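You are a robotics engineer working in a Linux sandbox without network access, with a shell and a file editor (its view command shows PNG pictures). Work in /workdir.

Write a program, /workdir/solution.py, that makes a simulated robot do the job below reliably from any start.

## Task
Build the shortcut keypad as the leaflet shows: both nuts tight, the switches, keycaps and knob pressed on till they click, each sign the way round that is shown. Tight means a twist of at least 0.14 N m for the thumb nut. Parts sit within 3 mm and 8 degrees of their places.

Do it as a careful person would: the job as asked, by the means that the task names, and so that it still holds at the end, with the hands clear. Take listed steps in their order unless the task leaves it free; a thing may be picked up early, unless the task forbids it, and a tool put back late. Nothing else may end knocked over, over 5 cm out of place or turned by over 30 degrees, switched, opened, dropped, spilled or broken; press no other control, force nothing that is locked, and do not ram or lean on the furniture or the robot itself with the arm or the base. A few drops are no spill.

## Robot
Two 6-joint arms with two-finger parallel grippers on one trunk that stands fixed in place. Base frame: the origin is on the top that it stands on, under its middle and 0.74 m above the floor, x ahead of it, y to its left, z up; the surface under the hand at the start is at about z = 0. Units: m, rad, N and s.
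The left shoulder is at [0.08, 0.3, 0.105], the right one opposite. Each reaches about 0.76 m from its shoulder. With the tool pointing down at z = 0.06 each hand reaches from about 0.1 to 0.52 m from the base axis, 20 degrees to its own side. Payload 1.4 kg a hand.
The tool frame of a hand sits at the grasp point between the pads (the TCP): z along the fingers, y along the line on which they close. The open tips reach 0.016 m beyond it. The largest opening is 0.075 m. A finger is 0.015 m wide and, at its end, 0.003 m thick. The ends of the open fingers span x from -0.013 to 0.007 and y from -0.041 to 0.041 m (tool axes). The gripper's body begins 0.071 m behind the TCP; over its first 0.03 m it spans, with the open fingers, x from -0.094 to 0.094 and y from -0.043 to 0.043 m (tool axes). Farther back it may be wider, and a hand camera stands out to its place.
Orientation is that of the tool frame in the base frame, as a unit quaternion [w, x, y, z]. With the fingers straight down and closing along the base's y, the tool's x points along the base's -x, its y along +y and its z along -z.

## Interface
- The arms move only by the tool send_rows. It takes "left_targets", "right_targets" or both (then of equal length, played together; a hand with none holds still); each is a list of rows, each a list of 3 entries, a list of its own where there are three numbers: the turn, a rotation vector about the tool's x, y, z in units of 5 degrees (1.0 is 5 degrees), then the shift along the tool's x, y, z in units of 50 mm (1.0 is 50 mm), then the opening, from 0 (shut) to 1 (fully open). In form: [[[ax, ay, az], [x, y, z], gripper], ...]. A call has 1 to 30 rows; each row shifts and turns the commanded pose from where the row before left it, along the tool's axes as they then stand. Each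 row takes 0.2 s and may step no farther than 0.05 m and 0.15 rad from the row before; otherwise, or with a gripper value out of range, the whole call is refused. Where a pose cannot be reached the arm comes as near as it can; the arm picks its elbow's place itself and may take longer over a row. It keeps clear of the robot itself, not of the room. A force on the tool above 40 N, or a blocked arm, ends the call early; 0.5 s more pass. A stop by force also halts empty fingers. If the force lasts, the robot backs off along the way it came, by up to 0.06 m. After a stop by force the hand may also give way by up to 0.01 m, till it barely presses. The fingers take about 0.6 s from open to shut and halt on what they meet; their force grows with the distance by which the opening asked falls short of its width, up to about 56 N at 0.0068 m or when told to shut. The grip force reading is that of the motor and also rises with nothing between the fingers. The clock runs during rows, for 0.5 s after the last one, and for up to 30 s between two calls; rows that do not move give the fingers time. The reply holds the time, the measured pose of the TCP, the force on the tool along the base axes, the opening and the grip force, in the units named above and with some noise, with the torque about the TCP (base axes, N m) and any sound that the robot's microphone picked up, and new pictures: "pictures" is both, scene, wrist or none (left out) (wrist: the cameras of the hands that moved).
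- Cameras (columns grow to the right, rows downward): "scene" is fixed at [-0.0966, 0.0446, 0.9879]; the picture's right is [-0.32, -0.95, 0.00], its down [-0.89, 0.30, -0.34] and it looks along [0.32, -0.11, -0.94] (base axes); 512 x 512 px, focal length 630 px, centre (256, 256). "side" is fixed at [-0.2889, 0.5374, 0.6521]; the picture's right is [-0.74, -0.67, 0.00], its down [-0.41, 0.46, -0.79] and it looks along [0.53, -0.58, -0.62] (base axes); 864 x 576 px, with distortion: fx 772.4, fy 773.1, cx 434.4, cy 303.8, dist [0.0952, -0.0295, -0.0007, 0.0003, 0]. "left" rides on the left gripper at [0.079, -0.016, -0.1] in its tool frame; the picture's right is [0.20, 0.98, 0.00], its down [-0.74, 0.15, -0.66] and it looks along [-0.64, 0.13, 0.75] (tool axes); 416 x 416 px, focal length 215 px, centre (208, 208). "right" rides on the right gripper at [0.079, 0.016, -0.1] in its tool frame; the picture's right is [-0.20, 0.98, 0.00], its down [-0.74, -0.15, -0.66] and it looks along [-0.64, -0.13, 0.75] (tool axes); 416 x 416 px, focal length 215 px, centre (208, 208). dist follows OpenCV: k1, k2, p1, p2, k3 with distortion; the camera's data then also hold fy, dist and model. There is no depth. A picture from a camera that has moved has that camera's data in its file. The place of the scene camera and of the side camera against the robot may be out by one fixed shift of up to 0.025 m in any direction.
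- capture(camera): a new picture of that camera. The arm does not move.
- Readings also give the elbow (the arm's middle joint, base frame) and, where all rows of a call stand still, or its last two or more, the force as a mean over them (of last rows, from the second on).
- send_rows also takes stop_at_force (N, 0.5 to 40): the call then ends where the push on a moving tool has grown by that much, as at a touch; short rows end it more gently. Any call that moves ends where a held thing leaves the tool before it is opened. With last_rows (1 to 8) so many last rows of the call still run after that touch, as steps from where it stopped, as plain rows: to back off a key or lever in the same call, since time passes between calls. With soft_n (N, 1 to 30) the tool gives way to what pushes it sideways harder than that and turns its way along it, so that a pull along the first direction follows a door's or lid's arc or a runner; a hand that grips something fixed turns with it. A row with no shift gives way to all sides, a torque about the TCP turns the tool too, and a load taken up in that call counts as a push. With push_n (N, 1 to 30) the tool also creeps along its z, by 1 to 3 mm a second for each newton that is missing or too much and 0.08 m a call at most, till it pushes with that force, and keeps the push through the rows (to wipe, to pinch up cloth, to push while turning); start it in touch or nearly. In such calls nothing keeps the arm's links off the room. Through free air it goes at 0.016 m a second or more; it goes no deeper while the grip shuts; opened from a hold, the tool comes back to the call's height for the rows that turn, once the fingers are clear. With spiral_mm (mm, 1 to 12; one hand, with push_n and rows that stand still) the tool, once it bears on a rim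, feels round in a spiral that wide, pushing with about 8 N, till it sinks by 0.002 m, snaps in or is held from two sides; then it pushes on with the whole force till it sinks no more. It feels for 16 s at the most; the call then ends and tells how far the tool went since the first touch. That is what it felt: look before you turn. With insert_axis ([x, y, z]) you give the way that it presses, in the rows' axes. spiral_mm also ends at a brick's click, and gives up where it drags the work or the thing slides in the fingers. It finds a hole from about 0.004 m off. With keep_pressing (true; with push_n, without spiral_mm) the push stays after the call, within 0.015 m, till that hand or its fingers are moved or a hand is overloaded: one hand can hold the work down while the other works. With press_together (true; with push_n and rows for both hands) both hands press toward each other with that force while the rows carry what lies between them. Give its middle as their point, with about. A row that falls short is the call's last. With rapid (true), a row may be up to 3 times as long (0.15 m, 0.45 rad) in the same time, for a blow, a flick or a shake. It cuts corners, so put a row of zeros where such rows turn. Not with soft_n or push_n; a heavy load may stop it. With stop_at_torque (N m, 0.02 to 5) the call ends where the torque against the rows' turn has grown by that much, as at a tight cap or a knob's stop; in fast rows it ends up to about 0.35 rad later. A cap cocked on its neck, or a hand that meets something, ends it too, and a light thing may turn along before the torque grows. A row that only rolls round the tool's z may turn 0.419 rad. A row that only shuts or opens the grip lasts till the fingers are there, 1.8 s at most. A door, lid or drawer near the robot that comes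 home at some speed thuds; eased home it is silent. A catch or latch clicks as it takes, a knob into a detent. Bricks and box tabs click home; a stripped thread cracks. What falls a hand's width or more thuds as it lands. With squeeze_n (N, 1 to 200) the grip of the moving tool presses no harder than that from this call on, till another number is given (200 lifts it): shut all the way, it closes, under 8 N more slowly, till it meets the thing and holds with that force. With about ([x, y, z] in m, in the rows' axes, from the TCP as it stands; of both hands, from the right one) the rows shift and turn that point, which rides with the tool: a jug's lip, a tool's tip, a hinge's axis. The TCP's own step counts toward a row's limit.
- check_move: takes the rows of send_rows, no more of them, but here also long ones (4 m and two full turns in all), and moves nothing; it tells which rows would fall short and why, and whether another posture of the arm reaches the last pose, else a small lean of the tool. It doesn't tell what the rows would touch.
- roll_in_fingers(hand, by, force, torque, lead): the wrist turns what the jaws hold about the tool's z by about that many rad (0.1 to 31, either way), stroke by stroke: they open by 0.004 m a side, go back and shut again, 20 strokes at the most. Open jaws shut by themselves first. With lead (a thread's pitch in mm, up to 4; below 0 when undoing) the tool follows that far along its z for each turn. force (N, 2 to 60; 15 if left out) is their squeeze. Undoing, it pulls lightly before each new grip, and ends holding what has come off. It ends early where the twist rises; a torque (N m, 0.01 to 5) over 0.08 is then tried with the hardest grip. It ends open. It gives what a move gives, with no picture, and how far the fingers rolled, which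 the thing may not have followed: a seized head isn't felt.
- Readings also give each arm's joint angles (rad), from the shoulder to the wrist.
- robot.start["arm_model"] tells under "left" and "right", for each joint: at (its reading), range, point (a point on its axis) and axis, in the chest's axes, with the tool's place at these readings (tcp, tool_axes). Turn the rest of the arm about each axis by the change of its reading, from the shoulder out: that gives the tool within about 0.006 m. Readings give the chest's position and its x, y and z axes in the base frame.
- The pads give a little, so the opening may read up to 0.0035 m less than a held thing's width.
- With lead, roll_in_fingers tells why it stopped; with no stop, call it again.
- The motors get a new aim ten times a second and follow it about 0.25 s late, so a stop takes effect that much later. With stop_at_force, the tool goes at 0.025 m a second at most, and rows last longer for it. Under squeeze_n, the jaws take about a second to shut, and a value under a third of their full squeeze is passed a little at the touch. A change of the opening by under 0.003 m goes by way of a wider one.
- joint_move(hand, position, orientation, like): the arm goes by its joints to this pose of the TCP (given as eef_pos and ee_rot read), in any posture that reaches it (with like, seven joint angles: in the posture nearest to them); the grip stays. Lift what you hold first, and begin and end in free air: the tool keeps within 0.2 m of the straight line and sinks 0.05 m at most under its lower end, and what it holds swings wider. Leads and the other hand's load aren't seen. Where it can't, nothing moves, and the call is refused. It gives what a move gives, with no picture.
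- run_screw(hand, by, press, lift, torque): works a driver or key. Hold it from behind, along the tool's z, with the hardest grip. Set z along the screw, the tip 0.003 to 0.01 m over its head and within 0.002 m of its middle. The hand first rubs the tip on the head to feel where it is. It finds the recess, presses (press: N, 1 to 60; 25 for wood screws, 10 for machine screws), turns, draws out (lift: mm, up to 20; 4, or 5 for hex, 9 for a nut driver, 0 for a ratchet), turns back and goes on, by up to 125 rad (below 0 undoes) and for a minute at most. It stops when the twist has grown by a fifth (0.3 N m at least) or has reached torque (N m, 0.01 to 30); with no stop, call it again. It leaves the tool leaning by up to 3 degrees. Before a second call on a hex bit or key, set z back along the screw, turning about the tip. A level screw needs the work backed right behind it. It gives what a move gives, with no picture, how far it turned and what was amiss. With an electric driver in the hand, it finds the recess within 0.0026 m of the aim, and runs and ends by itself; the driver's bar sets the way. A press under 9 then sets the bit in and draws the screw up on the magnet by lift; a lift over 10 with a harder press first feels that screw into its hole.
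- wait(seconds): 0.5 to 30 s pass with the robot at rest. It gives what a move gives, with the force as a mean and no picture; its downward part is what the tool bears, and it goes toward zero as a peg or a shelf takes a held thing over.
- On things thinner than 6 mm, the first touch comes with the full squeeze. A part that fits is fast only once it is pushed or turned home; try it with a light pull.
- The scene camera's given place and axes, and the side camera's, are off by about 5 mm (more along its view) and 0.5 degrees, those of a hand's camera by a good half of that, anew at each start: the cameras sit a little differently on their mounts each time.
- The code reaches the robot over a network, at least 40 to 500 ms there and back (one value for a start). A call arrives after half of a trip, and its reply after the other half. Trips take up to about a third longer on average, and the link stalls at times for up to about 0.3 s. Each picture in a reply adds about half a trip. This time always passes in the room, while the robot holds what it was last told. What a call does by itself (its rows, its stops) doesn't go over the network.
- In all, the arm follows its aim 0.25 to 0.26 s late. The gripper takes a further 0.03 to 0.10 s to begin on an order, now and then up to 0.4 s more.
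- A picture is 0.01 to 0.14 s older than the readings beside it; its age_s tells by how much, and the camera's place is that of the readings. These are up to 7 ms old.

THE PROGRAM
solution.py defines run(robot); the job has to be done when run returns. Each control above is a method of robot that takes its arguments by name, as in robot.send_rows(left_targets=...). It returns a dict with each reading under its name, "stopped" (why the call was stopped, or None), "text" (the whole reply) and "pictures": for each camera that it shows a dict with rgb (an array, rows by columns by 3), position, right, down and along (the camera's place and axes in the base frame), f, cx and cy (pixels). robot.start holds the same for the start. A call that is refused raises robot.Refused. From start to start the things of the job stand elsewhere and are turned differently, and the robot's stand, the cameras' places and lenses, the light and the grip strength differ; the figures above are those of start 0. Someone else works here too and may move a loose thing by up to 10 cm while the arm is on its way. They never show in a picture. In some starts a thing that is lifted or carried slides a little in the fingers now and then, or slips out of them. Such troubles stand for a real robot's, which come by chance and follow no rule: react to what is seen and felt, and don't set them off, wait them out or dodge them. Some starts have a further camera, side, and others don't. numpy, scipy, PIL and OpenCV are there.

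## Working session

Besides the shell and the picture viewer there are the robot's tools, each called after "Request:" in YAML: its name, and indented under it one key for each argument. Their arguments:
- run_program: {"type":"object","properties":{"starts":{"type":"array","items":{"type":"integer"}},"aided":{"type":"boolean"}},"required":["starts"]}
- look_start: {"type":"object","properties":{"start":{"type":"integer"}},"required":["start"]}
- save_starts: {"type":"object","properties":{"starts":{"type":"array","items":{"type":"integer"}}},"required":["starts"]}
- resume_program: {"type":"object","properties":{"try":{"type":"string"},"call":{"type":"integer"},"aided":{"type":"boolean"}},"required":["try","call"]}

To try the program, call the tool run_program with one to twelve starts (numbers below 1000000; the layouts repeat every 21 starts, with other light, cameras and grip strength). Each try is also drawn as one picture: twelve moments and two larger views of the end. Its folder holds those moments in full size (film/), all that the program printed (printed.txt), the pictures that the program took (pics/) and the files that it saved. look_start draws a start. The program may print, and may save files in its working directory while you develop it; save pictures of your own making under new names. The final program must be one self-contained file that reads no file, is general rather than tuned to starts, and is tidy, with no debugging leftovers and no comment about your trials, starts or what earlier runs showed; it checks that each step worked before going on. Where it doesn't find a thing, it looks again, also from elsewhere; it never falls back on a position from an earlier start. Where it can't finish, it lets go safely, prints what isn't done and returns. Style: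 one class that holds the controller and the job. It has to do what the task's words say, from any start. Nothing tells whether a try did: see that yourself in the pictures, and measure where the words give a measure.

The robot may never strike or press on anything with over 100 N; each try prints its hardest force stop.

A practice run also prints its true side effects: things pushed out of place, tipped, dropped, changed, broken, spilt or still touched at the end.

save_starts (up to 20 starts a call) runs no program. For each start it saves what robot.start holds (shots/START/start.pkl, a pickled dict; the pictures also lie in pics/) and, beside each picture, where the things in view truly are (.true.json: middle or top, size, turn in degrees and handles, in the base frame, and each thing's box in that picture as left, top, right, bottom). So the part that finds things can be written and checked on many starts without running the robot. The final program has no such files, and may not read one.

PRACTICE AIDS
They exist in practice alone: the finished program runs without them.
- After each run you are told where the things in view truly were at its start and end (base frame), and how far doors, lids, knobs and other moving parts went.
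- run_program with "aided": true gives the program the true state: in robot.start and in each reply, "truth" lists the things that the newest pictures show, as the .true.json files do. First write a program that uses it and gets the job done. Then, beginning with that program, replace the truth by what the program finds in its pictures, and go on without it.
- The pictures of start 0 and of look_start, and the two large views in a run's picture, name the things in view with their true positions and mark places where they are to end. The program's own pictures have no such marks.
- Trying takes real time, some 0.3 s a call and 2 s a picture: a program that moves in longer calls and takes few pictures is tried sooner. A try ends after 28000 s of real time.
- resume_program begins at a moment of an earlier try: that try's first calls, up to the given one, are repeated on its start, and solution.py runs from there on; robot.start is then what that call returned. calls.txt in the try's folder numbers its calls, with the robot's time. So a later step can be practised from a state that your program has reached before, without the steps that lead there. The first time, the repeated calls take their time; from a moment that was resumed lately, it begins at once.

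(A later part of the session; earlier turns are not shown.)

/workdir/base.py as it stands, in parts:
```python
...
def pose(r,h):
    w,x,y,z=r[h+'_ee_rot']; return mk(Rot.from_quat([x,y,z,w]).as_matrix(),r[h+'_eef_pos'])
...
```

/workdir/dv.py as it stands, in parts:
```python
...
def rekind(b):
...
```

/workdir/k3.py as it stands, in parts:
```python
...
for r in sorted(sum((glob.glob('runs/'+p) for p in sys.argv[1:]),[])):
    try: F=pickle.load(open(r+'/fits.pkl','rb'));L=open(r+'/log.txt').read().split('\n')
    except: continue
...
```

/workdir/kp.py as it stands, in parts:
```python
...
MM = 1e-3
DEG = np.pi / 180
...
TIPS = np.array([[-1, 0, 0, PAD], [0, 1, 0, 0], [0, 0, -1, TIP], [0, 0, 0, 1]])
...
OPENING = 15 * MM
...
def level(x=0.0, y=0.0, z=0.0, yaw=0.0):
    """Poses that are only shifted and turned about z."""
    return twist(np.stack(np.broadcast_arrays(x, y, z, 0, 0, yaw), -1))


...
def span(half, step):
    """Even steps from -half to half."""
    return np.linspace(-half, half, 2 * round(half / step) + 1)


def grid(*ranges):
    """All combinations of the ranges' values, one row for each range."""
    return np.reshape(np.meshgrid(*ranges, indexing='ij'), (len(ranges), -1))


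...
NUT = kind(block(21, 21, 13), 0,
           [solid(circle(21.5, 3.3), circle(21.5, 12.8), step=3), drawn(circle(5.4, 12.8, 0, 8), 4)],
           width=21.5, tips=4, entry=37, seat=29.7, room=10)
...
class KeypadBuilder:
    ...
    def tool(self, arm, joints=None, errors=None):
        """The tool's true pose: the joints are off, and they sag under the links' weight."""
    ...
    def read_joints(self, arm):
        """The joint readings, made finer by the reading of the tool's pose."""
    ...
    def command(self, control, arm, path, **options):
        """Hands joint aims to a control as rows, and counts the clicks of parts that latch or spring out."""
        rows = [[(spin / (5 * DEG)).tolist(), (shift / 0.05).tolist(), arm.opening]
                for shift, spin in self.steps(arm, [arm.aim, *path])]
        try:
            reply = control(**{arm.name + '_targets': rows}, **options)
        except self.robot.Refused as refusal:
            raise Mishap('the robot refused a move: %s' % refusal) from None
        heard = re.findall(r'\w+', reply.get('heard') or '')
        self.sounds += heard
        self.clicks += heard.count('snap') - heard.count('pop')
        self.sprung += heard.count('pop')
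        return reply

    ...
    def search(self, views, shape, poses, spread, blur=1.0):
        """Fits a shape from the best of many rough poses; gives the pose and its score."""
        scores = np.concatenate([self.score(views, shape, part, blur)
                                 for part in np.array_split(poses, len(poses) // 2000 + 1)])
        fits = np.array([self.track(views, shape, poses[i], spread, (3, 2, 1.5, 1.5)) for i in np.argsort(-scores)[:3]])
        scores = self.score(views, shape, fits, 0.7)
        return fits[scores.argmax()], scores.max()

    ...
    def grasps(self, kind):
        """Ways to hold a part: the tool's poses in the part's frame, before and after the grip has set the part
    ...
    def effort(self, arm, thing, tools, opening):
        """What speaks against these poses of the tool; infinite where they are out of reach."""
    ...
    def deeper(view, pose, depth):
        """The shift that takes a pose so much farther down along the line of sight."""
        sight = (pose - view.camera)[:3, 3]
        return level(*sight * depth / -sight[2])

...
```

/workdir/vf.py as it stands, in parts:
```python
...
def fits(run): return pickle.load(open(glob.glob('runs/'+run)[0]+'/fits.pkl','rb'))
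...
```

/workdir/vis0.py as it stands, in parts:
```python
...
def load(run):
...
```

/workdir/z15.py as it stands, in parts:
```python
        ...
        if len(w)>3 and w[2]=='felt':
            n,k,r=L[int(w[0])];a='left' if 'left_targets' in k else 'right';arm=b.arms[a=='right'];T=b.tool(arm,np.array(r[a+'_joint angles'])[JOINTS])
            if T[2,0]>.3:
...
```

```bash
cd /workdir; grep -v -E "trim" runs/076_start223/log.txt | sed 's/-0\.0/0/g; s/ 0\.0\b/ 0/g' | awk '$1>=255' | cut -c1-130; cat src/50_plan.py
```

```text
262 523s draw [0.0 19.0 14.0 8.0 5.0 9.0 10.0 19.0 30.0 27.0] 19.7
264 526s checkpoint second nut
269 533s plan second nut True right True 0.79 0.00 2 10.0 [152.1 120.1]
271 540s keypad 0.57 [-2.2 -0.8 -0.3 0.8 0.1 0.2] #28
275 547s descend 0.35 6.5 5.0
278 552s confirm second nut 0.10 [-3.1 -3.0 0.1] 0 #29 | z0-13 t0
290 577s located second nut 0.43 [82.8 234.2 0] 0 | z0-13 t0
1249 583s STUCK no hand can reach the second nut
1249 583s FAILED

    # ------------------------------------------------------------------ planning

    @staticmethod
    def hand_points(gap):
        """Points on the fingers, the four corners of each tip first, and on the gripper's body."""
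        heights = np.array([15.2, 8, 0, -8, -17, -32, -48, -68]) * MM
        sections = np.transpose([np.interp(-heights, -FINGER_SECTIONS[:, 0], column) for column in FINGER_SECTIONS.T])
        fingers = [[x, side * (gap / 2 + y), z] for z, low, high, thick in sections
                   for x in (low, high) for y in (0, thick) for side in (-1, 1)]
        return np.vstack([fingers, grid(span(0.104, 0.026) - 0.01, span(0.04, 0.02), [-0.071, -0.1]).T])

    @staticmethod
    def outside(past):
        """The distance from a box of points that lie so far past each of its sides; negative inside."""
        return norm(past.clip(0), axis=-1) + past.max(-1).clip(None, 0)

    def crowding(self, points, ignored=None, margin=6 * MM):
        """By how many mm sets of points come too near to things, summed over the things."""
        boxes = [(thing.pose @ level(*thing.kind.middle), thing.kind.half, 0) for thing in self.things
                 if thing is not ignored and thing.pose is not None]
        low = points[..., 2] < 0.02
        nearest = np.ones(low.shape)
        nearest[low] = np.hypot(self.clutter.query(points[low][:, :2], distance_upper_bound=margin)[0],
                                (points[low][:, 2] - 0.01).clip(0))
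        total = 0.5 * (margin - nearest.min(-1)).clip(0)
        for pose, half, radius in boxes + self.fixtures:
            near = (abs(points - pose[:3, 3]) < abs(pose[:3, :3]) @ half + radius + margin).all(-1)
            past, distance = abs(carry(inv(pose), points[near])) - half, np.ones(near.shape)
            past = np.c_[self.outside(past[:, :2]) - radius, past[:, 2]]
            distance[near] = self.outside(past)
            total = total + (margin - distance.min(-1)).clip(0)
        return total / MM

    def allowed(self, arm, path):
        """Whether the robot would reach all these joint aims in a row."""
        return 'every row is in reach' in self.command(self.robot.check_move, arm, path)['text']

    @staticmethod
    def hub(joints, tucked=False):
        """Joints of an upright hand, turned like these: at an easy distance from its shoulder, or drawn in."""
        if tucked or joints[0] > BY_MAST:
            return np.r_[joints[0], TUCKED, joints[5]]
        return np.r_[np.clip(joints[0], -1.0, 1.0), PARK[1:5], joints[5]]

    def approach(self, arm, path):
        """A path of joint aims with a way to its start put before it."""
        tucked = bool(max(arm.aim[0], path[0][0]) > BY_MAST)
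        stops = [arm.aim, *[self.hub(arm.aim, True)] * tucked, self.hub(path[0], tucked), path[0]]
        return np.vstack([*(np.linspace(a, b, 5 + 2 * tucked)[1:] for a, b in zip(stops, stops[1:])), path[1:]])

    def make_way(self, arm):
        """Parks the other arm."""
        if self.busy not in (None, arm):
            self.travel(self.busy, PARK)

    def way(self, arm, start, end):
        """Joints to pass between two raised poses, at an easy distance from the shoulder if things are in the way."""
        points = self.hand_points(max(arm.gap, arm.opening * FULL_GAP))
        if arm.load:
            kind = arm.load.kind
            points = np.vstack([points, carry(arm.hold, grid(*map(span, kind.half, kind.half)).T + kind.middle)])
        first, last = self.hub(start), self.hub(end)
        tucked = [self.hub(start, True), self.hub(end, True)]
        ways = [[start, *middle, end] for middle in ([], [first], [last], [first, last], tucked)]
        sweeps = [np.vstack([np.linspace(a, b, 9) for a, b in zip(way, way[1:])]) for way in ways]
        costs = [self.crowding(carry(self.tool(arm, sweep), points), arm.load, 0.015).max() + len(way)
                 for way, sweep in zip(ways, sweeps)]
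        order = np.argsort(costs, kind='stable')
        return next((ways[i] for i in order if self.allowed(arm, sweeps[i])), ways[order[order > 2][0]])

    def travel(self, arm, joints, **options):
        """Goes up, across and down again; where the robot stops short, it goes on from there."""
        self.make_way(arm)
        self.busy = arm
        start, end = (self.above(arm, pose, max(CRUISE - pose[2, 3], 0))[0]
                      for pose in self.tool(arm, np.array([arm.link, joints])))
        for _ in range(3):
            way = self.way(arm, start, end)
            stops = [stop for stop, before in zip(way, [arm.link] + way)
                     if min(abs(stop - before).max(), abs(stop - joints).max()) > 0.02]
            view = self.send(arm, self.route(arm, stops + [joints]), **options)
            if abs(arm.link - joints).max() < 0.1:
                self.busy = None if joints is PARK else arm
                break
            start = arm.link + 0.15 * (self.hub(arm.link) - arm.link)
        return view

    def grasps(self, kind):
        """Ways to hold a part: the tool's poses in the part's frame, before and after the grip has set the part
        straight between the pads, how awkward each is, and which will do to mount it or to roll it upright."""
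        if kind is PLATE:
            yaw, pitch, roll, along = grid([0, 180], span(30, 15), span(18, 6), [0, -20, 20])
        else:
            yaws = np.arange(0, 360, 180 if kind.turns == 1 and not kind.upright else 90 if kind.long else 15)
            yaws = yaws[(yaws % 90 != 45) | (kind.turns == 0)]
            yaw, pitch, roll, along = grid(yaws, span(36, 12), span(12, 12), 0)
        square = np.round(yaw / 90) * 90 if kind.turns else yaw
        plain = (roll == 0) & (abs(pitch) <= 15 * kind.long) & (yaw == square)
        height = np.where(plain | kind.long, kind.tips, 1.5 * MM)
        shift = kind.handle - (along + 20 * (kind is PLATE)) * MM * np.cos(yaw * DEG)
        poses = []
        for spun, tipped in (yaw, roll), (square, roll * (kind is PLATE)):
            lean = frame(turn(np.outer(pitch, [0, DEG, 0])) @ turn(np.outer(tipped, [DEG, 0, 0])), [0, 0, 0])
            spin = level(yaw=spun * DEG) @ DOWN @ lean @ level(-PAD, 0, 4 * MM - TIP)
            tips = carry(spin, self.hand_points(kind.width)[:8])[..., 2].reshape(-1, 4, 2).min(1)
            poses.append(level(shift, 0, height - (tips.max(1) if kind is PLATE else tips.min(1))) @ spin)
        blind = (kind is BOARD) * (1 - np.cos(yaw * DEG))
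        awkward = (abs(pitch) / 12) ** 1.3 + abs(roll) / 4 + abs(along) / 15 + abs(yaw - square) / 12 + blind
        rolling = (poses[1][:, 0, 2] < -0.5) & (yaw % 180 == 0)
        return *poses, awkward, np.flatnonzero(plain if kind.upright else rolling)

    def effort(self, arm, thing, tools, opening):
        """What speaks against these poses of the tool; infinite where they are out of reach."""
        joints, reached = self.solve(arm, tools, 0.05)
        effort, joints, tools = np.full(reached.shape, np.inf), joints[reached], tools[reached]
        if reached.any():
            room = np.minimum(joints - arm.limits[:, 0], arm.limits[:, 1] - joints).min(-1)
            points = carry(tools, self.hand_points(thing.kind.width + opening))
            body = points[:, 64:, 2] - NUT.entry * self.under(points[:, 64:, :2], self.base)
            crowded = self.crowding(points, thing) + (6 - body.min(1) / MM).clip(0)
            cramped = (0.2 - norm(tools[:, :2, 3] - arm.points[0, :2], axis=-1)).clip(0) * 20
            stretched = 8 * (1.2 - joints[:, 2]).clip(0)
            effort[reached] = 0.6 * crowded + 4 * (0.2 - room).clip(0) + cramped + stretched + 0.2 * abs(joints[:, 0])
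        return effort

    def targets(self, thing):
        """The equally good poses of a part on the keypad; for a tumbled one, poses on the table from which it
        topples the rest of a quarter turn."""
        kind = thing.kind
        if not kind.upright:
            tipped = twist([0, 0, 0, 0, -ROLL, 0]) @ level(*-kind.middle)
            return self.free_spots(thing) @ level(z=-carry(tipped, thing.shape[:, :3])[:, 2].min()) @ tipped
        turns = kind.turns or 12
        return self.base.pose @ level(thing.x, 0, kind.seat, np.arange(turns) * 2 * np.pi / turns)

    def free_spots(self, thing, near=(0.28, 0)):
        """Poses on the open table where a part can be put down to take a new grip."""
        poses = level(*grid(np.arange(0.14, 0.4, 0.02), span(0.4, 0.02), 0, np.arange(0, 360, 45) * DEG))
        outline = grid(*(span(half + 0.012, 0.018) for half in thing.kind.half[:2]), 0.005).T
        costs = self.crowding(carry(poses, outline), thing, 0.025) + 40 * norm(poses[:, :2, 3] - near, axis=1)
        chosen = []
        for pose in poses[np.argsort(costs)]:
            if len(chosen) < 24 and all(norm(pose - other) > 0.07 for other in chosen):
                chosen.append(pose)
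        return np.array(chosen)

    def easiest(self, arm, thing, spots, hold):
        """The spot to which an arm can best bring a frame on its tool, or None."""
        tools = spots @ inv(hold)
        efforts = self.effort(arm, thing, tools, 6 * MM)
        usable = (i for i in np.argsort(efforts) if efforts[i] < 20 and self.in_reach(arm, tools[i], {}, 3 * MM))
        return next((spots[i] for i in usable), None)

    def plan(self, thing):
        """Chooses the arm, the grip and where to bring a part: to the keypad, or first to a free spot.  One
        that has come to lie on the keypad may lean or sit in a hole; it is gripped low and goes to a free spot."""
        before, after, awkward, plain = self.grasps(thing.kind)
        for tool in thing.tried:
            awkward = awkward + 4 * (norm((thing.pose @ before - tool) * [1, 1, 1, 30], axis=(1, 2)) < 0.25)
        perched = thing.slot is None and not thing.kind.long and thing.pose[2, 3] > 9 * MM
        awkward[plain] += 8 * (perched and thing.kind.upright)
        targets, direct, picks, places, verdicts = self.targets(thing), [], [], [], {}
        for arm in self.arms:
            if abs(arm.gap - thing.kind.width - OPENING - 2 * MM) > 5.5 * MM:
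                self.grip(arm, thing.kind.width + OPENING)
            tools = targets[:, None] @ after[plain]
            placing = sum(self.effort(arm, thing, level(z=rise) @ tools, 6 * MM)
                          for rise in (0, thing.kind.entry - thing.kind.seat))
            if thing.kind in (SWITCH, CAP, KNOB):
                placing += 25 * abs(tools[..., :3, 1] @ self.base.pose[:3, 0])
            picking = self.effort(arm, thing, thing.pose @ before, OPENING) + awkward
            swings = abs(wrap(heading(targets) - heading(thing.pose))) * (0.7 if thing.kind.long else 0.1)
            direct += [(picking[i] + costs.min(), arm, i, targets[costs.argmin()], thing.kind.upright)
                       for i, costs in zip(plain, placing.T + swings) if not perched]
            picks.append(picking)
            places.append(placing.min(0) + awkward[plain])

        def staged():
            spots = self.free_spots(thing)
            onward = np.min([self.effort(arm, thing, spots[:, None] @ after[plain], OPENING) + placing
                             for arm, placing in zip(self.arms, places)], (0, 2))
            if thing.kind is PLATE:
                spots = spots @ frame(inv(levelled(thing.pose))[:3, :3] @ thing.pose[:3, :3],
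                                      [0, 0, PLATE.half[1] * abs(thing.pose[2, 1])])
            for arm, picking in zip(self.arms, picks):
                usable = np.flatnonzero(picking < np.inf)
                staging = self.effort(arm, thing, spots @ after[usable, None], 6 * MM) + onward
                yield from ((picking[i] + 4 + costs.min(), arm, i, spots[costs.argmin()], False)
                            for i, costs in zip(usable, staging))

        for limit, more in (4 + np.min(picks) + np.min(places), list), (np.inf, staged):
            options = [(cost + 2 * (10 - margin), margin * MM, *option)
                       for cost, *option in [*direct, *more()] for margin in (10, 6, 2)]
            for cost, margin, arm, i, goal, final in sorted(options, key=lambda option: option[0]):
                if (cost < limit and self.in_reach(arm, thing.pose @ before[i], verdicts, margin)
                        and self.in_reach(arm, goal @ after[i], verdicts, 5 * MM)):
                    self.note('plan', thing.name, thing.kind.upright, arm.name, final, cost, awkward[i], len(verdicts), margin / MM, goal[:2, 3] / MM)
                    return Record(arm=arm, grasp=before[i], hold=inv(after[i]), goal=goal, final=final, margin=margin)
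        raise Stuck('no hand can reach the %s' % thing.name)

    def in_reach(self, arm, tool, verdicts, margin):
        """Asks the robot whether it would come down to a pose, and a margin past it, without meeting itself."""
        key = arm.name, tool.tobytes(), margin
        if key not in verdicts:
            self.make_way(arm)
            hover = backed(tool, HOVER)
            around = np.array([[0, 0, -3], [2, 0, -1], [0, 2, -1], [-2, 0, -1], [0, -2, -1]]) * margin / 2
            poses = [at_height(hover, max(CRUISE, hover[2, 3])), hover, backed(tool, HOVER / 2)]
            joints, reached = self.above(arm, np.array([*poses, *level(*around.T) @ tool]))
            path = self.approach(arm, joints)
            verdicts[key] = reached.all() and self.solve(arm, tool, 0.015)[1] and self.allowed(arm, path)
        return verdicts[key]
```

```bash
cd /workdir; cat > t3.py <<'E'
# picture depth against felt depth
from dv import *
import re
rows=[]
for r in sorted(sum((glob.glob('runs/'+p) for p in sys.argv[1:]),[])):
    F=pickle.load(open(r+'/fits.pkl','rb'));L=[l for l in open(r+'/log.txt').read().split('\n') if l and 'trim' not in l]
    b=object.__new__(KeypadBuilder);out=[]
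    for l,m in zip(L,L[1:]):
        if ' keypad ' in l and ' descend ' in m:
            name,call,v,sh,P,T=F[int(l.split('#')[1])];sunk=float(m.split()[3]);push=float(m.split()[5])
            v.image=v.image.astype(np.float32);P=P.astype(float);sh=sh.astype(float)
            poses=np.array([b.deeper(v,P,d*MM)@P for d in span(12,2)])
            Q,sc=b.search([v],sh,poses,[2,2,4,.4,.3,1],1.2)
            d=(P-Q)[2,3]/MM;out.append('%.1f/%.1f'%(sunk,d))
            if push>3.3: rows.append((sunk,d))
    print(r[5:],*out[:16])
rows=np.array(rows);e=rows[:,1]-rows[:,0];print(len(e),'felt',rows[:,0].mean(),rows[:,0].std(),'pic-felt',e.mean(),e.std(),np.percentile(e,[0,2,10,90,98,100]))
E
python t3.py '076*' '074_start2*' '074_start400'
```

```text
074_start210 -0.9/-0.1 -0.3/0.6 -0.3/0.4 -0.3/0.2 0.5/-0.9 1.6/-0.5 -3.8/-1.8 3.3/3.3 0.1/-0.5 -0.1/-0.7 1.4/-0.5 -1.5/-0.6 -1.0/-0.0
074_start211 3.8/2.3 -2.3/-1.1 -0.5/-2.3 -0.3/0.6 0.5/-0.7 -2.1/-1.4 -0.4/0.1 0.1/0.2 1.0/0.5 0.2/-0.3
074_start220 -0.2/0.7 -0.2/-0.4 -0.1/-0.2 -0.2/0.2 -0.5/-0.3 0.4/-0.4 -0.5/-0.8 0.7/-1.9 -0.5/-0.6 -0.0/0.0 -0.1/-0.0 0.3/-0.7 -0.4/0.2 0.0/0.0
074_start224 0.3/0.7 -0.0/-0.1 -0.2/0.2 -0.3/-0.5 0.6/-0.1 -0.2/-0.2 -0.7/-0.1 1.1/-0.1 -1.2/-0.6 0.0/0.5 0.1/-0.1 0.6/-0.3 0.3/0.3 -0.2/-0.7 -0.3/-0.4 0.9/-0.6
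074_start228 -1.1/-0.5 -0.1/-1.6 -0.8/-0.4 -0.2/0.2 -0.1/-0.4 -0.3/0.1 1.1/-0.5 -1.3/-1.0 0.8/0.5 -2.1/-1.9 0.1/0.3 -0.8/-1.2 0.6/-0.8 0.1/0.2 0.4/-0.2
074_start400 0.7/0.3 1.0/-0.9 -0.9/0.5 0.6/-2.4 -0.7/0.0 1.1/-0.9 -0.2/-1.7 0.0/-0.3 0.0/0.2 0.3/1.1 -0.7/-2.3 -0.1/-0.3 0.6/0.1 0.7/-1.4 1.4/-2.5 -1.1/-0.3
076_start211 8.4/-0.5 7.4/-1.1 8.0/-0.8 7.6/-1.2 7.5/-1.3 7.6/-0.5 8.0/-1.4 7.3/-1.0 7.4/-1.3 7.8/-1.2 7.3/-0.5 7.6/-1.1 8.0/-1.5 7.5/-1.1 7.9/5.0 7.9/-1.1
076_start220 -0.1/0.6 -0.4/-0.7 -0.3/0.2 -0.6/0.2 -0.1/-0.3 -0.3/-0.0 0.4/0.1 -1.1/-0.4 0.4/-1.2 -0.5/-0.6 -0.2/-0.0 0.0/-0.5 0.4/-0.9 0.4/0.1 -0.4/0.5
076_start223 0.1/-0.3 0.2/-0.4 0.3/1.0
076_start224 -0.0/0.1 -0.2/-0.2 0.3/0.2 -0.6/-0.4 -0.3/-0.4 0.5/-0.2 -0.7/-0.6 0.8/-0.1 -0.6/-0.5 -0.2/0.0 -0.0/0.0 0.4/-0.2 0.2/0.3 -0.2/-0.0
076_start228 -0.9/0.5 0.2/-1.0 -0.1/-2.7 -0.7/0.2 -0.2/0.0 0.6/-0.4 0.3/-0.7 0.5/0.7 -0.1/-0.1
076_start301 -1.0/-0.1 -0.2/-0.4 0.5/-0.7 0.3/0.5 -0.6/0.0 -0.1/0.3 0.1/-0.2 0.0/-0.1 0.2/-0.4 0.6/-0.7 -0.6/-0.3 0.4/0.3 -0.8/-0.0 -0.0/0.2 -0.8/-0.0 -0.3/0.3
076_start303 0.0/-1.5 0.4/-0.3 -0.9/-0.1 0.3/-0.2 0.1/0.0 0.1/0.0 0.2/-0.1 -0.0/0.0 0.8/-0.1 -0.3/-0.5
076_start400 1.0/0.8 -1.2/-2.6 4.9/-0.2 -4.4/-1.5 0.8/-1.8 -1.2/0.9 0.8/-0.8 -0.5/-1.1 0.5/-1.1 1.3/0.1 0.0/-0.7
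162 felt 0.021234567901234597 1.2599543228209442 pic-felt -0.31762414428829905 1.357268029066273 [-8.4 -3.7 -1.5  0.8  1.4  2.9]
```

```bash
cd /workdir; grep -v -E "trim|stroke" runs/076_start400/log.txt | sed 's/-0\.0/0/g; s/ 0\.0\b/ 0/g' | awk '$1>=138 && $1<=440' | cut -c1-130; grep -n "def feel_table" -A32 src/*.py | cut -d- -f3- | cut -c1-140
```

```text
138 268s keypad 0.42 [0.0 -0.1 0.2 0 -0.2 0.1] #20
138 268s OFFSET v0 -36:(01 -0.11)n1 -12:(-0.10 0.03)n1 12:(06 0.08)n2 36:(0.11 0.26)n2
144 277s plan first nut True left True 3.9 0.00 2 10.0 [125.3 -168.1]
147 286s keypad 0.55 [0.1 -2.3 -0.2 1.2 0.8 0.5] #21
151 291s descend 1.0 6.5 5.1
155 302s confirm first nut 0.37 [1.1 2.2 -0.1] 0 #22 | z0-13 t0
159 306s felt 06 0.00 7.1 [-0.1 1.8]
165 311s before 0.35 [0.7 -0.1 0.3 0 0.4 -0.5] #23
166 313s gap 20.5 [-1.0 1.0 1.9] | z0-13 t0
170 323s load 0.25 [-0.5 0.1 -0.2 0 -0.4 0] #24 | z54-68 t2
170 323s keypad 0.55 [-0.1 1.6 0 0.3 -0.4 -0.4] #25
171 324s keypad 0.57 [0.1 0.5 0 0.1 -0.1 -0.1] #26
174 327s aligned [-1.5 0.2 7.0 -0.3 0.7 0.2] | z43-57 t2
175 329s descend 6.9 4.0 0.20
175 329s sunk [0.1 0.7 -6.9 -0.1 -1.0 0.1] 34.7 | z30-43 t0
176 330s bear 3 [-0.1 0.9 0 0.1 -0.4 0] 4.0
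177 331s eased [0.8 0.5 0.2 -0.1 -0.5 0.1] tool [-0.7 -0.6] [] | z30-43 t0
179 333s left [] | z30-43 t0
205 341s window right 21 11.7
207 350s keypad 0.52 [0.1 0.4 0.1 -1.9 -0.6 -0.6] #27
209 353s descend -1.2 4.0 5.3
216 362s short? ["row 5 (row 5: the arm would meet the robot's body; short by 0 m and 0.122 rad)"]
220 368s short? ["row 5 (row 5: the arm would meet the robot's body; short by 0 m and 0.105 rad)"]
224 375s short? ["row 5 (row 5: the arm would meet the robot's body; short by 0 m and 0.087 rad)"]
228 381s short? ["row 5 (row 5: the arm would meet the robot's body; short by 0 m and 0.087 rad)"]
229 382s short? ["row 1 (row 1: the arm would meet the robot's body; short by 0.003 m and 0.017 rad)"]
232 388s short? ["row 5 (row 5: the arm would meet the robot's body; short by 0 m and 0.07 rad)"]
236 395s short? ["row 5 (row 5: the arm would meet the robot's body; short by 0 m and 0.087 rad)"]
237 396s short? ["row 1 (row 1: the arm would meet the robot's body; short by 0.003 m and 0.017 rad)"]
240 401s short? ["row 5 (row 5: the arm would meet the robot's body; short by 0 m and 0.087 rad)"]
244 408s short? ["row 5 (row 5: the arm would meet the robot's body; short by 0 m and 0.105 rad)"]
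248 414s short? ["row 5 (row 5: the arm would meet the robot's body; short by 0 m and 0.087 rad)"]
252 420s short? ["row 5 (row 5: the arm would meet the robot's body; short by 0 m and 0.122 rad)"]
256 426s short? ["row 5 (row 5: the arm would meet the robot's body; short by 0 m and 0.087 rad)"]
260 434s short? ["row 5 (row 5: the arm would meet the robot's body; short by 0 m and 0.105 rad)"]
264 441s short? ["row 5 (row 5: the arm would meet the robot's body; short by 0 m and 0.087 rad)"]
268 447s short? ["row 5 (row 5: the arm would meet the robot's body; short by 0 m and 0.087 rad)"]
272 454s short? ["row 5 (row 5: the arm would meet the robot's body; short by 0 m and 0.105 rad)"]
276 461s short? ["row 5 (row 5: the arm would meet the robot's body; short by 0 m and 0.07 rad)"]
297 484s draw [0.0 2.0 0 -1.0 -3.0 5.0 4.0 5.0 4.0 1.0 0 3.0 4.0 3.0 4.0 5.0 5.0 0 6.0] 20.9
301 491s short? ["row 5 (row 5: the arm would meet the robot's body; short by 0 m and 0.122 rad)"]
305 497s short? ["row 5 (row 5: the arm would meet the robot's body; short by 0 m and 0.105 rad)"]
306 498s short? ["row 1 (row 1: the arm would meet the robot's body; short by 0.003 m and 0.017 rad)"]
309 504s short? ["row 5 (row 5: the arm would meet the robot's body; short by 0 m and 0.105 rad)"]
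313 511s short? ["row 5 (row 5: the arm would meet the robot's body; short by 0 m and 0.105 rad)"]
317 517s short? ["row 5 (row 5: the arm would meet the robot's body; short by 0 m and 0.087 rad)"]
321 524s short? ["row 5 (row 5: the arm would meet the robot's body; short by 0 m and 0.122 rad)"]
325 531s short? ["row 5 (row 5: the arm would meet the robot's body; short by 0 m and 0.105 rad)"]
329 537s short? ["row 5 (row 5: the arm would meet the robot's body; short by 0 m and 0.105 rad)"]
333 543s short? ["row 5 (row 5: the arm would meet the robot's body; short by 0 m and 0.122 rad)"]
354 569s draw [0.0 1.0 10.0 10.0 8.0 22.0 24.0 14.0 4.0 10.0 16.0 15.0 22.0 25.0 -1.0 1.0 4.0 17.0 15.0] 14.8
358 575s short? ["row 5 (row 5: the arm would meet the robot's body; short by 0 m and 0.122 rad)"]
379 597s draw [0.0 8.0 0 2.0 4.0 3.0 6.0 2.0 4.0 -1.0 0 1.0 0 1.0 1.0 -1.0 0 2.0 -2.0] 0.00
382 601s MISHAP the first nut is not on its stud [] | z25-38 t0 [114.0 -164.0]
407 602s window right 21 12.5
409 608s keypad 0.50 [0.9 0.6 0 0.8 0.1 -0.2] #28
414 614s descend 4.9 9.0 4.1
419 619s short? ["row 3 (row 3: the arm would meet the robot's body; short by 0 m and 0.279 rad)"]
423 624s short? ["row 1 (row 1: the arm would meet the robot's body; short by 0 m and 0.105 rad)"]
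429 630s draw [0.0 -2.0 -2.0 15.0 27.0 30.0] 19.8
431 632s checkpoint second nut
src/30_camera.py:231:    def feel_table(self):
        """Touches the open table near each arm and far from it, as the pictures show little of its height."""
        probe = Record(kind=KNOB)
        for arm, (x, y) in itertools.product(self.arms, SOUNDINGS):
            spot = self.easiest(arm, probe, self.free_spots(probe, (x, y * arm.side))[:12], TIPS)
            if spot is not None:
                arm.opening = 0.0
                self.travel(arm, self.above(arm, spot @ inv(TIPS), 16 * MM)[0])
                if -7 * MM < self.descend(arm, TIPS, 0, 15 * MM) < 15 * MM and self.push(arm) > TOUCH:
                    arm.touches = np.vstack([arm.touches, arm.link])
                self.withdraw(arm)
        self.calibrate()
```

```bash
cd /workdir; for r in 076_start211 074_start211; do grep -v -E "trim" runs/$r/log.txt | sed 's/-0\.0\b/0/g; s/ 0\.0\b/ 0/g' | awk '$1<=75' | grep -E "descend|calib|error|short" | cut -c1-220; done; sed -n 120,232p src/30_camera.py
```

```text
34 106s descend 0.36 4.0 4.9
41 116s descend 5.3 9.0 5.4
48 127s descend 2.3 4.0 4.8
55 136s descend 6.4 9.0 4.5
61 146s descend 6.4 6.5 3.7
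34 103s descend 1.1 4.0 4.1
39 110s descend 4.1 4.0 3.5
45 118s descend 3.7 6.5 4.0
53 131s descend 1.5 6.5 5.6
59 139s descend 3.5 6.5 4.2
66 150s descend 6.1 9.0 6.4
                                       slope.T @ (trust * offset) - change)
            change = change + step
        return pose @ twist(change * spread)

    # ------------------------------------------------------------------ calibration

    def calibrate_mount(self, arm):
        """Finds the camera's place on the hand from the open fingers, which all its pictures have in common."""
        views = [view for view in self.views if view.arm is arm]
        still = Record(arm=arm, image=np.median([view.image for view in views], 0), camera=arm.mount,
                       free=np.ones_like(views[0].free))
        edges = [edge_points((corners + [0, FULL_GAP / 2, 0]) * [1, side * arm.side, 1], [10, 8, 2, 3, 14])
                 for side, corners in zip((-1, 1), FINGERS)]
        points, tangents = (np.vstack(part) for part in zip(*edges))
        seen = inv(arm.mount)
        shape = np.c_[carry(seen, points), tangents @ seen[:3, :3].T, np.tile(FLAT, (len(points), 1))]
        shifts = level(*grid(span(4.5, 0.75), span(4.5, 0.75), span(12, 1.5)) * MM)
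        pose = self.search([still], shape, arm.mount @ shifts, [1, 1, 3, 0.2, 0.2, 0.2], 1.5)[0]
        arm.mount = arm.mount @ inv(pose) @ arm.mount
        for view in views:
            self.place_view(view)

    def match_features(self):
        """Pairs of rays from two pictures that point at the same bit of the table or of what lies on it."""
        sift = cv2.SIFT_create(600, contrastThreshold=0.008)
        found, matches = [], []
        for view in self.views:
            middle = view.camera[:2, 3] + 0.1 * view.camera[:2, 2]
            image, worth = self.flatten(view, level(*middle), (560, 560), MM)
            grey = cv2.cvtColor(image, cv2.COLOR_RGB2GRAY).clip(0, 255).astype(np.uint8)
            mask = cv2.erode((worth > 0.2).astype(np.uint8), np.ones((15, 15)), borderValue=0)
            keys = list({key.pt: key for key in sift.detect(grey, mask) if key.size < 16}.values())
            for key in keys:
                key.angle = 0
            keys, looks = sift.compute(grey, keys)
            if len(keys) > 2:
                places = middle + (np.array([key.pt for key in keys]) - 279.75) * MM
                rays = carry(inv(view.camera), np.c_[places, np.zeros(len(keys))])
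                found.append((view, places, rays, np.sqrt(looks / looks.sum(1, keepdims=True))))
        for (a, (_, places, rays, looks)), (b, other) in itertools.combinations(enumerate(found), 2):
            unlike = np.sqrt(np.maximum(2 - 2 * looks @ other[3].T, 0))
            unlike[abs(places[:, None] - other[1]).max(2) > 0.06] = 0.75
            partner, (best, second) = unlike.argmin(1), np.partition(unlike, 1, axis=1).T[:2]
            mutual = unlike.argmin(0)[partner] == np.arange(len(partner))
            for i in np.flatnonzero(mutual & (best < 0.8 * second) & (best < 0.5)):
                matches.append(((a, b), (rays[i], other[2][partner[i]])))
        return [entry[0] for entry in found], *(np.array(part) for part in zip(*matches))

    def calibrate_arms(self):
        """Fits both arms' errors so that matched rays meet, the lowest on the table, and that the fingertips are
        on the table where they have felt it; gives the share of the rays that meet."""
        views, pairs, rays = self.match_features()
        spread = np.array([ERROR_SPREAD] * 2)
        basis = np.diag(spread.ravel())[spread.ravel() > 0].reshape(-1, *spread.shape)
        state = np.zeros(len(basis))
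        for scale in np.array([20, 16, 12, 8, 5, 3, 2, 1.5, 1, 1, 0.7, 0.7, 0.5, 0.5]) * MM:
            nudged = state + 1e-4 * np.eye(len(state) + 1, len(state), -1)
            errors = USUAL_ERRORS + np.tensordot(nudged, basis, 1)
            cameras, tips = np.zeros((len(errors), len(views), 4, 4)), np.zeros((len(errors), 0))
            for arm, own in zip(self.arms, np.moveaxis(errors[:, None], 2, 0)):
                index = [i for i, view in enumerate(views) if view.arm is arm]
                joints = np.array([views[i].joints for i in index])
                cameras[:, index] = self.tool(arm, joints, own) @ twist(own[..., 3, :]) @ arm.mount
                tips = np.hstack([tips, (self.tool(arm, arm.touches, own) @ TIPS)[..., 2, 3]])
            directions = np.einsum('...ij,...j', cameras[:, :, :3, :3][:, pairs], rays)
            slants, eyes = directions[..., :2] / directions[..., 2:], cameras[:, :, :3, 3][:, pairs]
            hits = eyes[..., :2] - slants * eyes[..., 2:]
            apart, parallax = hits[:, :, 0] - hits[:, :, 1], unit(slants[:, :, 0] - slants[:, :, 1])
            sunk = (apart * parallax).sum(-1)
            aside = apart[..., 0] * parallax[..., 1] - apart[..., 1] * parallax[..., 0]
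            height = -sunk[0] / (norm(slants[0, :, 0] - slants[0, :, 1], axis=1) + 1e-9)
            meet = (abs(height - 0.01) < 0.025 + 5 * scale) / (1 + (aside[0] / scale) ** 2) ** 2
            cells = np.unique((hits[0, :, 0] // 0.02).clip(-99, 99) @ [1000, 1], return_inverse=True)[1]
            meet = meet / (1 + np.bincount(cells, meet)[cells] / 15)
            low = meet / (1 + (sunk[0] / (scale * np.where(sunk[0] > 0, 4, 1))) ** 2) ** 2
            weight = np.r_[low, meet, np.full(tips.shape[1], 5)] / max(scale / 2, 0.5 * MM) ** 2
            misses = np.hstack([sunk, aside, tips + 5 * GIVE])
            slope = (misses[1:] - misses[0]).T / 1e-4
            state = state - np.linalg.solve(slope.T @ (slope * weight[:, None]) + np.eye(len(state)),
                                            slope.T @ (weight * misses[0]) + state)
        for arm, own in zip(self.arms, USUAL_ERRORS + np.tensordot(state, basis, 1)):
            arm.errors = own
        return np.mean(abs(aside[0]) < MM)

    def calibrate(self):
        """Works out the arms' errors from the survey; gives whether its pictures then agree."""
        agreeing = self.calibrate_arms()
        for view in self.views:
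            self.place_view(view)
        self.note('agreeing', agreeing)
        return agreeing > 0.25

    def survey(self):
        """Takes pictures of the table with both hands, and calibrates the arms on them."""
        for aside in (0, 0.1, -0.1):
            self.views = []
            for arm in self.arms:
                self.views.append(self.send(arm, [arm.aim], look=True))
                self.glide(arm, PARK)
            for arm in self.arms:
                for joints in np.array(SURVEY) - [aside, 0, 0, 0, 0, aside]:
                    self.views.append(self.glide(arm, joints, look=True))
                self.glide(arm, PARK)
                if not 8 < np.median([view.image for view in self.views if view.arm is arm]) < 250:
                    raise Stuck('the %s camera shows nothing' % arm.name)
                self.calibrate_mount(arm)
            self.calibrate()
            if self.calibrate():
                return
        raise Stuck('the pictures of the table do not agree with each other')

    def feel_table(self):
        """Touches the open table near each arm and far from it, as the pictures show little of its height."""
```

```bash
cd /workdir; cat > t4.py <<'E'
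from dv import *
r='runs/076_start211'
L=pickle.load(open(r+'/log.pkl','rb'))
b=object.__new__(KeypadBuilder);vars(b).update(pickle.load(open(r+'/cp_first_nut.pkl','rb')))
arm=b.arms[0]
for a in b.arms: print(a.name,a.errors/MM,[(b.tool(a,j)@TIPS)[:3,3]/MM for j in a.touches])
for i in list(range(165,179))+list(range(200,220)):
    if L[i][0]!='send_rows': continue
    b.reply=L[i][2];j=b.read_joints(arm);t=b.tool(arm,j)@TIPS
    print(i,t[:3,3]/MM,'up',t[:3,2]/DEG,'F',b.reply['left_wrist_force'],j*100,[v for k,v in b.reply.items() if 'reach' in k])
E
python t4.py | cut -c1-200
```

```text
left [[ -12.1   21.2    6.9 -102.9  -81.5  -27.4]
 [   0.    -0.2   -1.9   10.     9.2    0. ]
 [  -2.8   -1.3   -1.    19.1  -16.7    0. ]
 [  -0.1   -0.     0.6   -4.5   -5.4    0.3]] [array([192.3, 150.3,  -0.4]), array([374.4, 125.5,  -0.5])]
right [[-28.6  -5.8  30.5 -37.6   4.6 -15.8]
 [  0.    0.5  -0.5  16.7  31.5   0. ]
 [  2.8   1.3   3.1  -9.   -0.7   0. ]
 [  0.    0.1  -0.1   2.6   1.8  -0.4]] [array([ 250.6, -207.6,    0.2]), array([ 375.7, -243.1,   -0.9]), array([239.1,  54.1,  -0.8])]
165 [ 124.4 -169.4   53.5] up [ 0.   0.4 57.3] F [0.1, 2.0, -0.4] [ 151.7   73.   101.3  146.   163.4 -184.3] []
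166 [ 131.9 -176.3   34.7] up [-0.7  2.1 57.3] F [0.8, -1.6, -0.2] [ 150.7   73.3  108.7  135.3  164.3 -183.2] []
167 [ 133.2 -172.9   29. ] up [-0.6  1.4 57.3] F [-0.6, -2.2, 0.9] [ 150.4   73.4  110.8  134.3  164.3 -183.3] []
168 [ 133.4 -172.8   29. ] up [-0.6  1.4 57.3] F [0.4, -0.7, -0.5] [ 150.3   73.3  110.9  134.3  164.2 -183.3] []
169 [ 133.4 -172.7   30. ] up [-0.6  1.7 57.3] F [-1.3, -3.4, 0.0] [ 150.3   72.8  111.4  133.8  164.2 -183.3] []
170 [ 133.8 -169.8   17.3] up [-0.7  0.2 57.3] F [-1.4, 0.4, 2.1] [ 150.4   75.1  112.4  133.1  164.6 -183.3] []
171 [ 132.7 -166.1   34.8] up [-0.5 -0.7 57.3] F [0.7, -0.7, -1.0] [ 150.4   74.5  106.3  141.3  164.4 -183.4] []
173 [ 132.  -173.8   55.5] up [-0.2  0.5 57.3] F [-1.0, 1.3, 0.6] [ 150.3   76.1   95.3  148.7  163.7 -183.3] []
174 [ 130.9 -173.6   25.4] up [-0.5  1.1 57.3] F [-0.4, -3.2, 0.4] [ 150.9   74.4  110.4  134.2  164.2 -183. ] []
175 [ 130.6 -174.3   28.4] up [-0.5  1.5 57.3] F [0.4, -2.2, 0.5] [ 150.9   73.8  110.3  134.2  164.1 -183.1] []
176 [ 130.3 -174.5   29.7] up [-0.5  1.7 57.3] F [-0.3, -1.6, 0.0] [ 151.    73.5  110.3  134.3  164.1 -183.1] []
177 [ 130.4 -174.    17.6] up [-0.4  0.2 57.3] F [-0.4, -1.5, 0.5] [ 151.    76.8  109.2  134.5  164.2 -183.1] []
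178 [ 130.9 -174.3   40.6] up [-0.4  0.3 57.3] F [0.2, 1.6, -0.1] [ 150.8   76.3  100.9  143.1  164.2 -183.2] []
200 [ 131.  -172.1   52.9] up [ 0.2 -0.  57.3] F [-0.6, 3.2, -0.9] [ 150.3   76.5   95.6  149.   163.1 -183.1] []
201 [ 131.4 -172.9   27.3] up [-0.5  1.1 57.3] F [0.4, -3.9, 0.3] [ 150.8   74.   110.3  134.7  164.2 -182.9] []
202 [ 130.7 -173.2   28.5] up [-0.4  1.3 57.3] F [-0.6, -2.2, 0.1] [ 150.9   73.7  110.3  134.7  164.1 -183.1] []
203 [ 130.7 -172.8   28.6] up [-0.4  1.2 57.3] F [0.1, -0.1, -0.8] [ 150.9   73.7  110.3  134.9  164.1 -183.1] []
204 [ 129.1 -173.8   28.9] up [-0.4  1.3 57.3] F [0.4, -0.1, -0.4] [ 151.2   73.8  110.1  134.8  164.  -182.9] []
205 [ 130.6 -173.6   29.2] up [-0.4  1.4 57.3] F [0.1, -0.4, -0.6] [ 150.8   73.8  109.8  135.   163.9 -182.8] []
206 [ 131.6 -173.7   29.1] up [-0.4  1.4 57.3] F [1.0, 0.6, -0.3] [ 150.6   73.9  109.8  134.9  163.9 -182.9] []
207 [ 133.6 -172.7   29. ] up [-0.4  1.2 57.3] F [-0.2, 2.9, -0.4] [ 150.2   74.1  109.5  135.4  163.9 -182.8] []
208 [ 134.1 -176.3   32.7] up [-0.4  1.9 57.3] F [0.1, 1.8, -0.9] [ 150.1   74.   108.2  135.4  163.8 -182.9] []
209 [ 134.7 -174.7   31. ] up [-0.4  1.6 57.3] F [0.6, 0.4, 0.9] [ 150.    74.1  108.7  135.4  163.9 -182.7] []
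210 [ 130.6 -173.6   29.3] up [-0.2  1.3 57.3] F [0.9, -0.5, 1.0] [ 150.7   73.9  109.6  135.2  163.7 -182.9] []
211 [ 130.1 -172.4   20.5] up [-0.2  0.1 57.3] F [1.3, 0.5, 0.4] [ 150.9   76.2  109.1  135.5  163.7 -182.8] []
212 [ 129.5 -171.8   16.7] up [-0.2 -0.6 57.3] F [-0.2, 2.7, 2.1] [ 151.1   77.6  107.9  136.5  163.9 -182.7] []
213 [ 129.5 -168.5   34.4] up [-0.1 -1.2 57.3] F [0.0, 0.5, -0.4] [ 150.9   77.   102.   144.1  163.7 -182.9] []
215 [ 129.7 -175.3   61.2] up [ 0.1  0.9 57.3] F [-0.2, 1.7, -0.7] [ 150.7   76.    93.1  150.2  163.2 -182.9] []
216 [ 129.9 -176.8   35. ] up [-0.6  1.9 57.3] F [-0.6, -3.1, 0.8] [ 151.2   74.   107.3  136.3  164.4 -182.7] []
217 [ 130.  -176.4   34.4] up [-0.6  1.7 57.3] F [0.0, -1.9, 0.0] [ 151.1   74.2  107.3  136.5  164.4 -182.8] []
218 [ 130.2 -174.5   19.4] up [-0.6 -0.2 57.3] F [-0.3, 0.0, -0.2] [ 151.2   78.   106.3  137.   164.6 -182.7] []
219 [ 129.9 -175.3   17.2] up [-0.6 -0.3 57.3] F [1.1, -1.1, 2.2] [ 151.3   78.7  105.9  136.9  164.5 -182.7] []
```

```bash
cd /workdir; cat > t5.py <<'E'
from dv import *
import re
r='runs/076_start223'
L=pickle.load(open(r+'/log.pkl','rb'))
C=Counter()
for n,k,x in L[291:]:
    if n=='check_move':
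        a='left' if 'left_targets' in k else 'right';t=x['text']
        rows=[int(v) for v in re.findall(r'[Rr]ows? (\d+)',t)]
        C[a,len(k[a+'_targets']),min(rows) if rows else 0,tuple(sorted(set(re.findall(r': (the arm [^;)]*|[a-z ]*reach[^;)]*)',t))))]+=1;last=t
for k,v in sorted(C.items()): print(v,k)
print(L[300][2]['text'][:900])
b=object.__new__(KeypadBuilder);vars(b).update(pickle.load(open(r+'/cp_second_nut.pkl','rb')));rekind(b)
print(b.arms[0].limits*100,b.arms[0].points/MM,b.fixtures)
nut=b.nuts[1];nut.pose=level(.0828,.2342)
before,after,awk,plain=b.grasps(NUT)
yaw,pitch,roll=grid(np.arange(0,360,15),span(36,12),span(12,12))
for arm in b.arms:
    e=b.effort(arm,nut,nut.pose@before,OPENING);ok=e<np.inf
    print(arm.name,ok.sum(),[(int(yaw[i]),int(pitch[i]),int(roll[i]),round(e[i],1)) for i in np.argsort(e)[:8] if ok[i]])
E
python t5.py | cut -c1-900; grep -n "fixtures" src/*.py
```

```text
1 ('left', 9, 0, ())
60 ('left', 15, 7, ("the arm would meet the robot's body",))
315 ('left', 15, 8, ("the arm would meet the robot's body",))
120 ('left', 15, 9, ("the arm would meet the robot's body",))
60 ('left', 25, 16, ("the arm would meet the robot's body",))
72 ('left', 25, 17, ("the arm would meet the robot's body",))
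51 ('left', 25, 18, ("the arm would meet the robot's body",))
27 ('left', 25, 19, ("the arm would meet the robot's body",))
48 ('right', 15, 8, ('the arm would meet the other arm',))
3 ('right', 15, 9, ('the arm would meet the other arm',))
111 ('right', 15, 9, ("the arm would meet the robot's body",))
24 ('right', 25, 14, ("the arm would meet the robot's body",))
9 ('right', 25, 15, ("the arm would meet the robot's body",))
15 ('right', 25, 16, ("the arm would meet the robot's body",))
3 ('right', 25, 17, ("the arm would meet the robot's body",))
24 ('right', 25, 18, ('the arm would meet the other arm',))
15 ('right', 25, 19, ("the arm would meet the robot's body",))
right hand would fall short: row 9, 10, 11, 12, 13, 14, 15 (row 9: the arm would meet the robot's body; short by 0.022 m and 0.0 rad; no clear posture reaches the last pose from here)
[[-258.3  301.9]
 [-153.6  205.9]
 [  68.   305.4]
 [-153.6  153.6]
 [   3.5  310.7]
 [-205.9  205.9]] [[ 60.  300.   64.1]
 [ 80.  299.8 105. ]
 [192.8 298.8 343.7]
 [444.9 296.6 351.9]
 [483.  296.3 277.2]
 [442.9 296.3 242.7]] [(array([[ 1.,  0., -0., -0.],
       [-0.,  1., -0.,  0.],
       [ 0.,  0.,  1., -0.],
       [ 0.,  0.,  0.,  1.]]), [0, 0, 0.05], 0.051), (array([[ 1.,  0., -0., -0.],
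       [-0.,  1., -0.,  0.],
       [ 0.,  0.,  1., -0.],
       [ 0.,  0.,  0.,  1.]]), [0, 0, 0.1], 0.036), (array([[ 1.,  0., -0., -0.],
       [-0.,  1., -0.,  0.],
       [ 0.,  0.,  1., -0.],
       [ 0.,  0.,  0.,  1.]]), [0, 0, 0.4], 0.025), (array([[ 1. , -0. , -0. ,  0.1],
       [-0. ,  1. , -0. ,  0.3],
       [ 0. ,  0. ,  1. ,  0. ],
       [ 0. ,  0. ,  0. ,  1. ]]), [0.033, 0.1, 0.003], 0), (array([[ 1. , -0. , -0. ,  0.1],
       [-0. ,  1. , -0. ,  0.3],
       [ 0. ,  0. ,  1. ,  0. ],
       [ 0. ,  0. ,  0. ,  1. ]]), [0, 0, 0.14], 0.04), (array([[ 1. ,  0. , -0. ,  0.1],
       [ 0. ,  1. ,  0. , -0.3],
       [ 0. , -0. ,  1. , -0. ],
       [ 0. ,  0. ,  0. ,  1. ]]), [0.033, 0.1, 0.003], 0), (array([[ 1. ,  0. , -0. ,  0.1],
       [ 0. ,  1. ,  0. , -0.3],
       [ 0. , -0. ,  1. , -0. ],
       [ 0. ,  0. ,  0. ,  1. ]]), [0, 0, 0.14], 0.04), (array([[ 0.9,  0. ,  0.5,  0.6],
       [ 0. ,  1. ,  0. , -0. ],
       [-0.5,  0. ,  0.9,  0.1],
       [ 0. ,  0. ,  0. ,  1. ]]), [0.05, 0.27, 0.17], 0), (array([[ 1. ,  0. ,  0. ,  0.4],
       [ 0. ,  1. ,  0. , -0.8],
       [ 0. ,  0. ,  1. ,  0. ],
       [ 0. ,  0. ,  0. ,  1. ]]), [0.16, 0.36, 0.06], 0), (array([[ 1. ,  0. ,  0. ,  0.4],
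       [ 0. ,  1. ,  0. , -0.9],
       [ 0. ,  0. ,  1. ,  0. ],
       [ 0. ,  0. ,  0. ,  1. ]]), [0.16, 0.36, 0.11], 0)]
left 340 [(210, -24, 12, np.float64(6.9)), (210, -12, 12, np.float64(7.5)), (195, -12, 12, np.float64(7.6)), (30, 0, -12, np.float64(8.0)), (15, -12, -12, np.float64(8.1)), (195, 0, 12, np.float64(8.2)), (210, 24, 12, np.float64(8.2)), (0, -24, -12, np.float64(9.1))]
right 87 [(75, -36, -12, np.float64(3.4)), (60, -36, -12, np.float64(4.6)), (45, -36, -12, np.float64(5.5)), (30, -36, -12, np.float64(6.2)), (195, 0, 12, np.float64(7.2)), (195, 24, 12, np.float64(7.5)), (195, 36, 12, np.float64(7.5)), (15, -12, -12, np.float64(8.1))]
src/20_arm.py:30:        self.fixtures = []
src/40_find.py:197:            self.fixtures.append((mast, [0, 0, height], radius))
src/40_find.py:200:            self.fixtures += [(foot, [0.033, 0.1, 0.003], 0), (foot, [0, 0, 0.14], 0.04)]
src/40_find.py:211:        self.fixtures += [(self.rear @ twist([0, 0, 0, 0, 0.5, 0]) @ level(0.05, 0, 0.15), [0.05, 0.27, 0.17], 0),
src/50_plan.py:27:        for pose, half, radius in boxes + self.fixtures:
```

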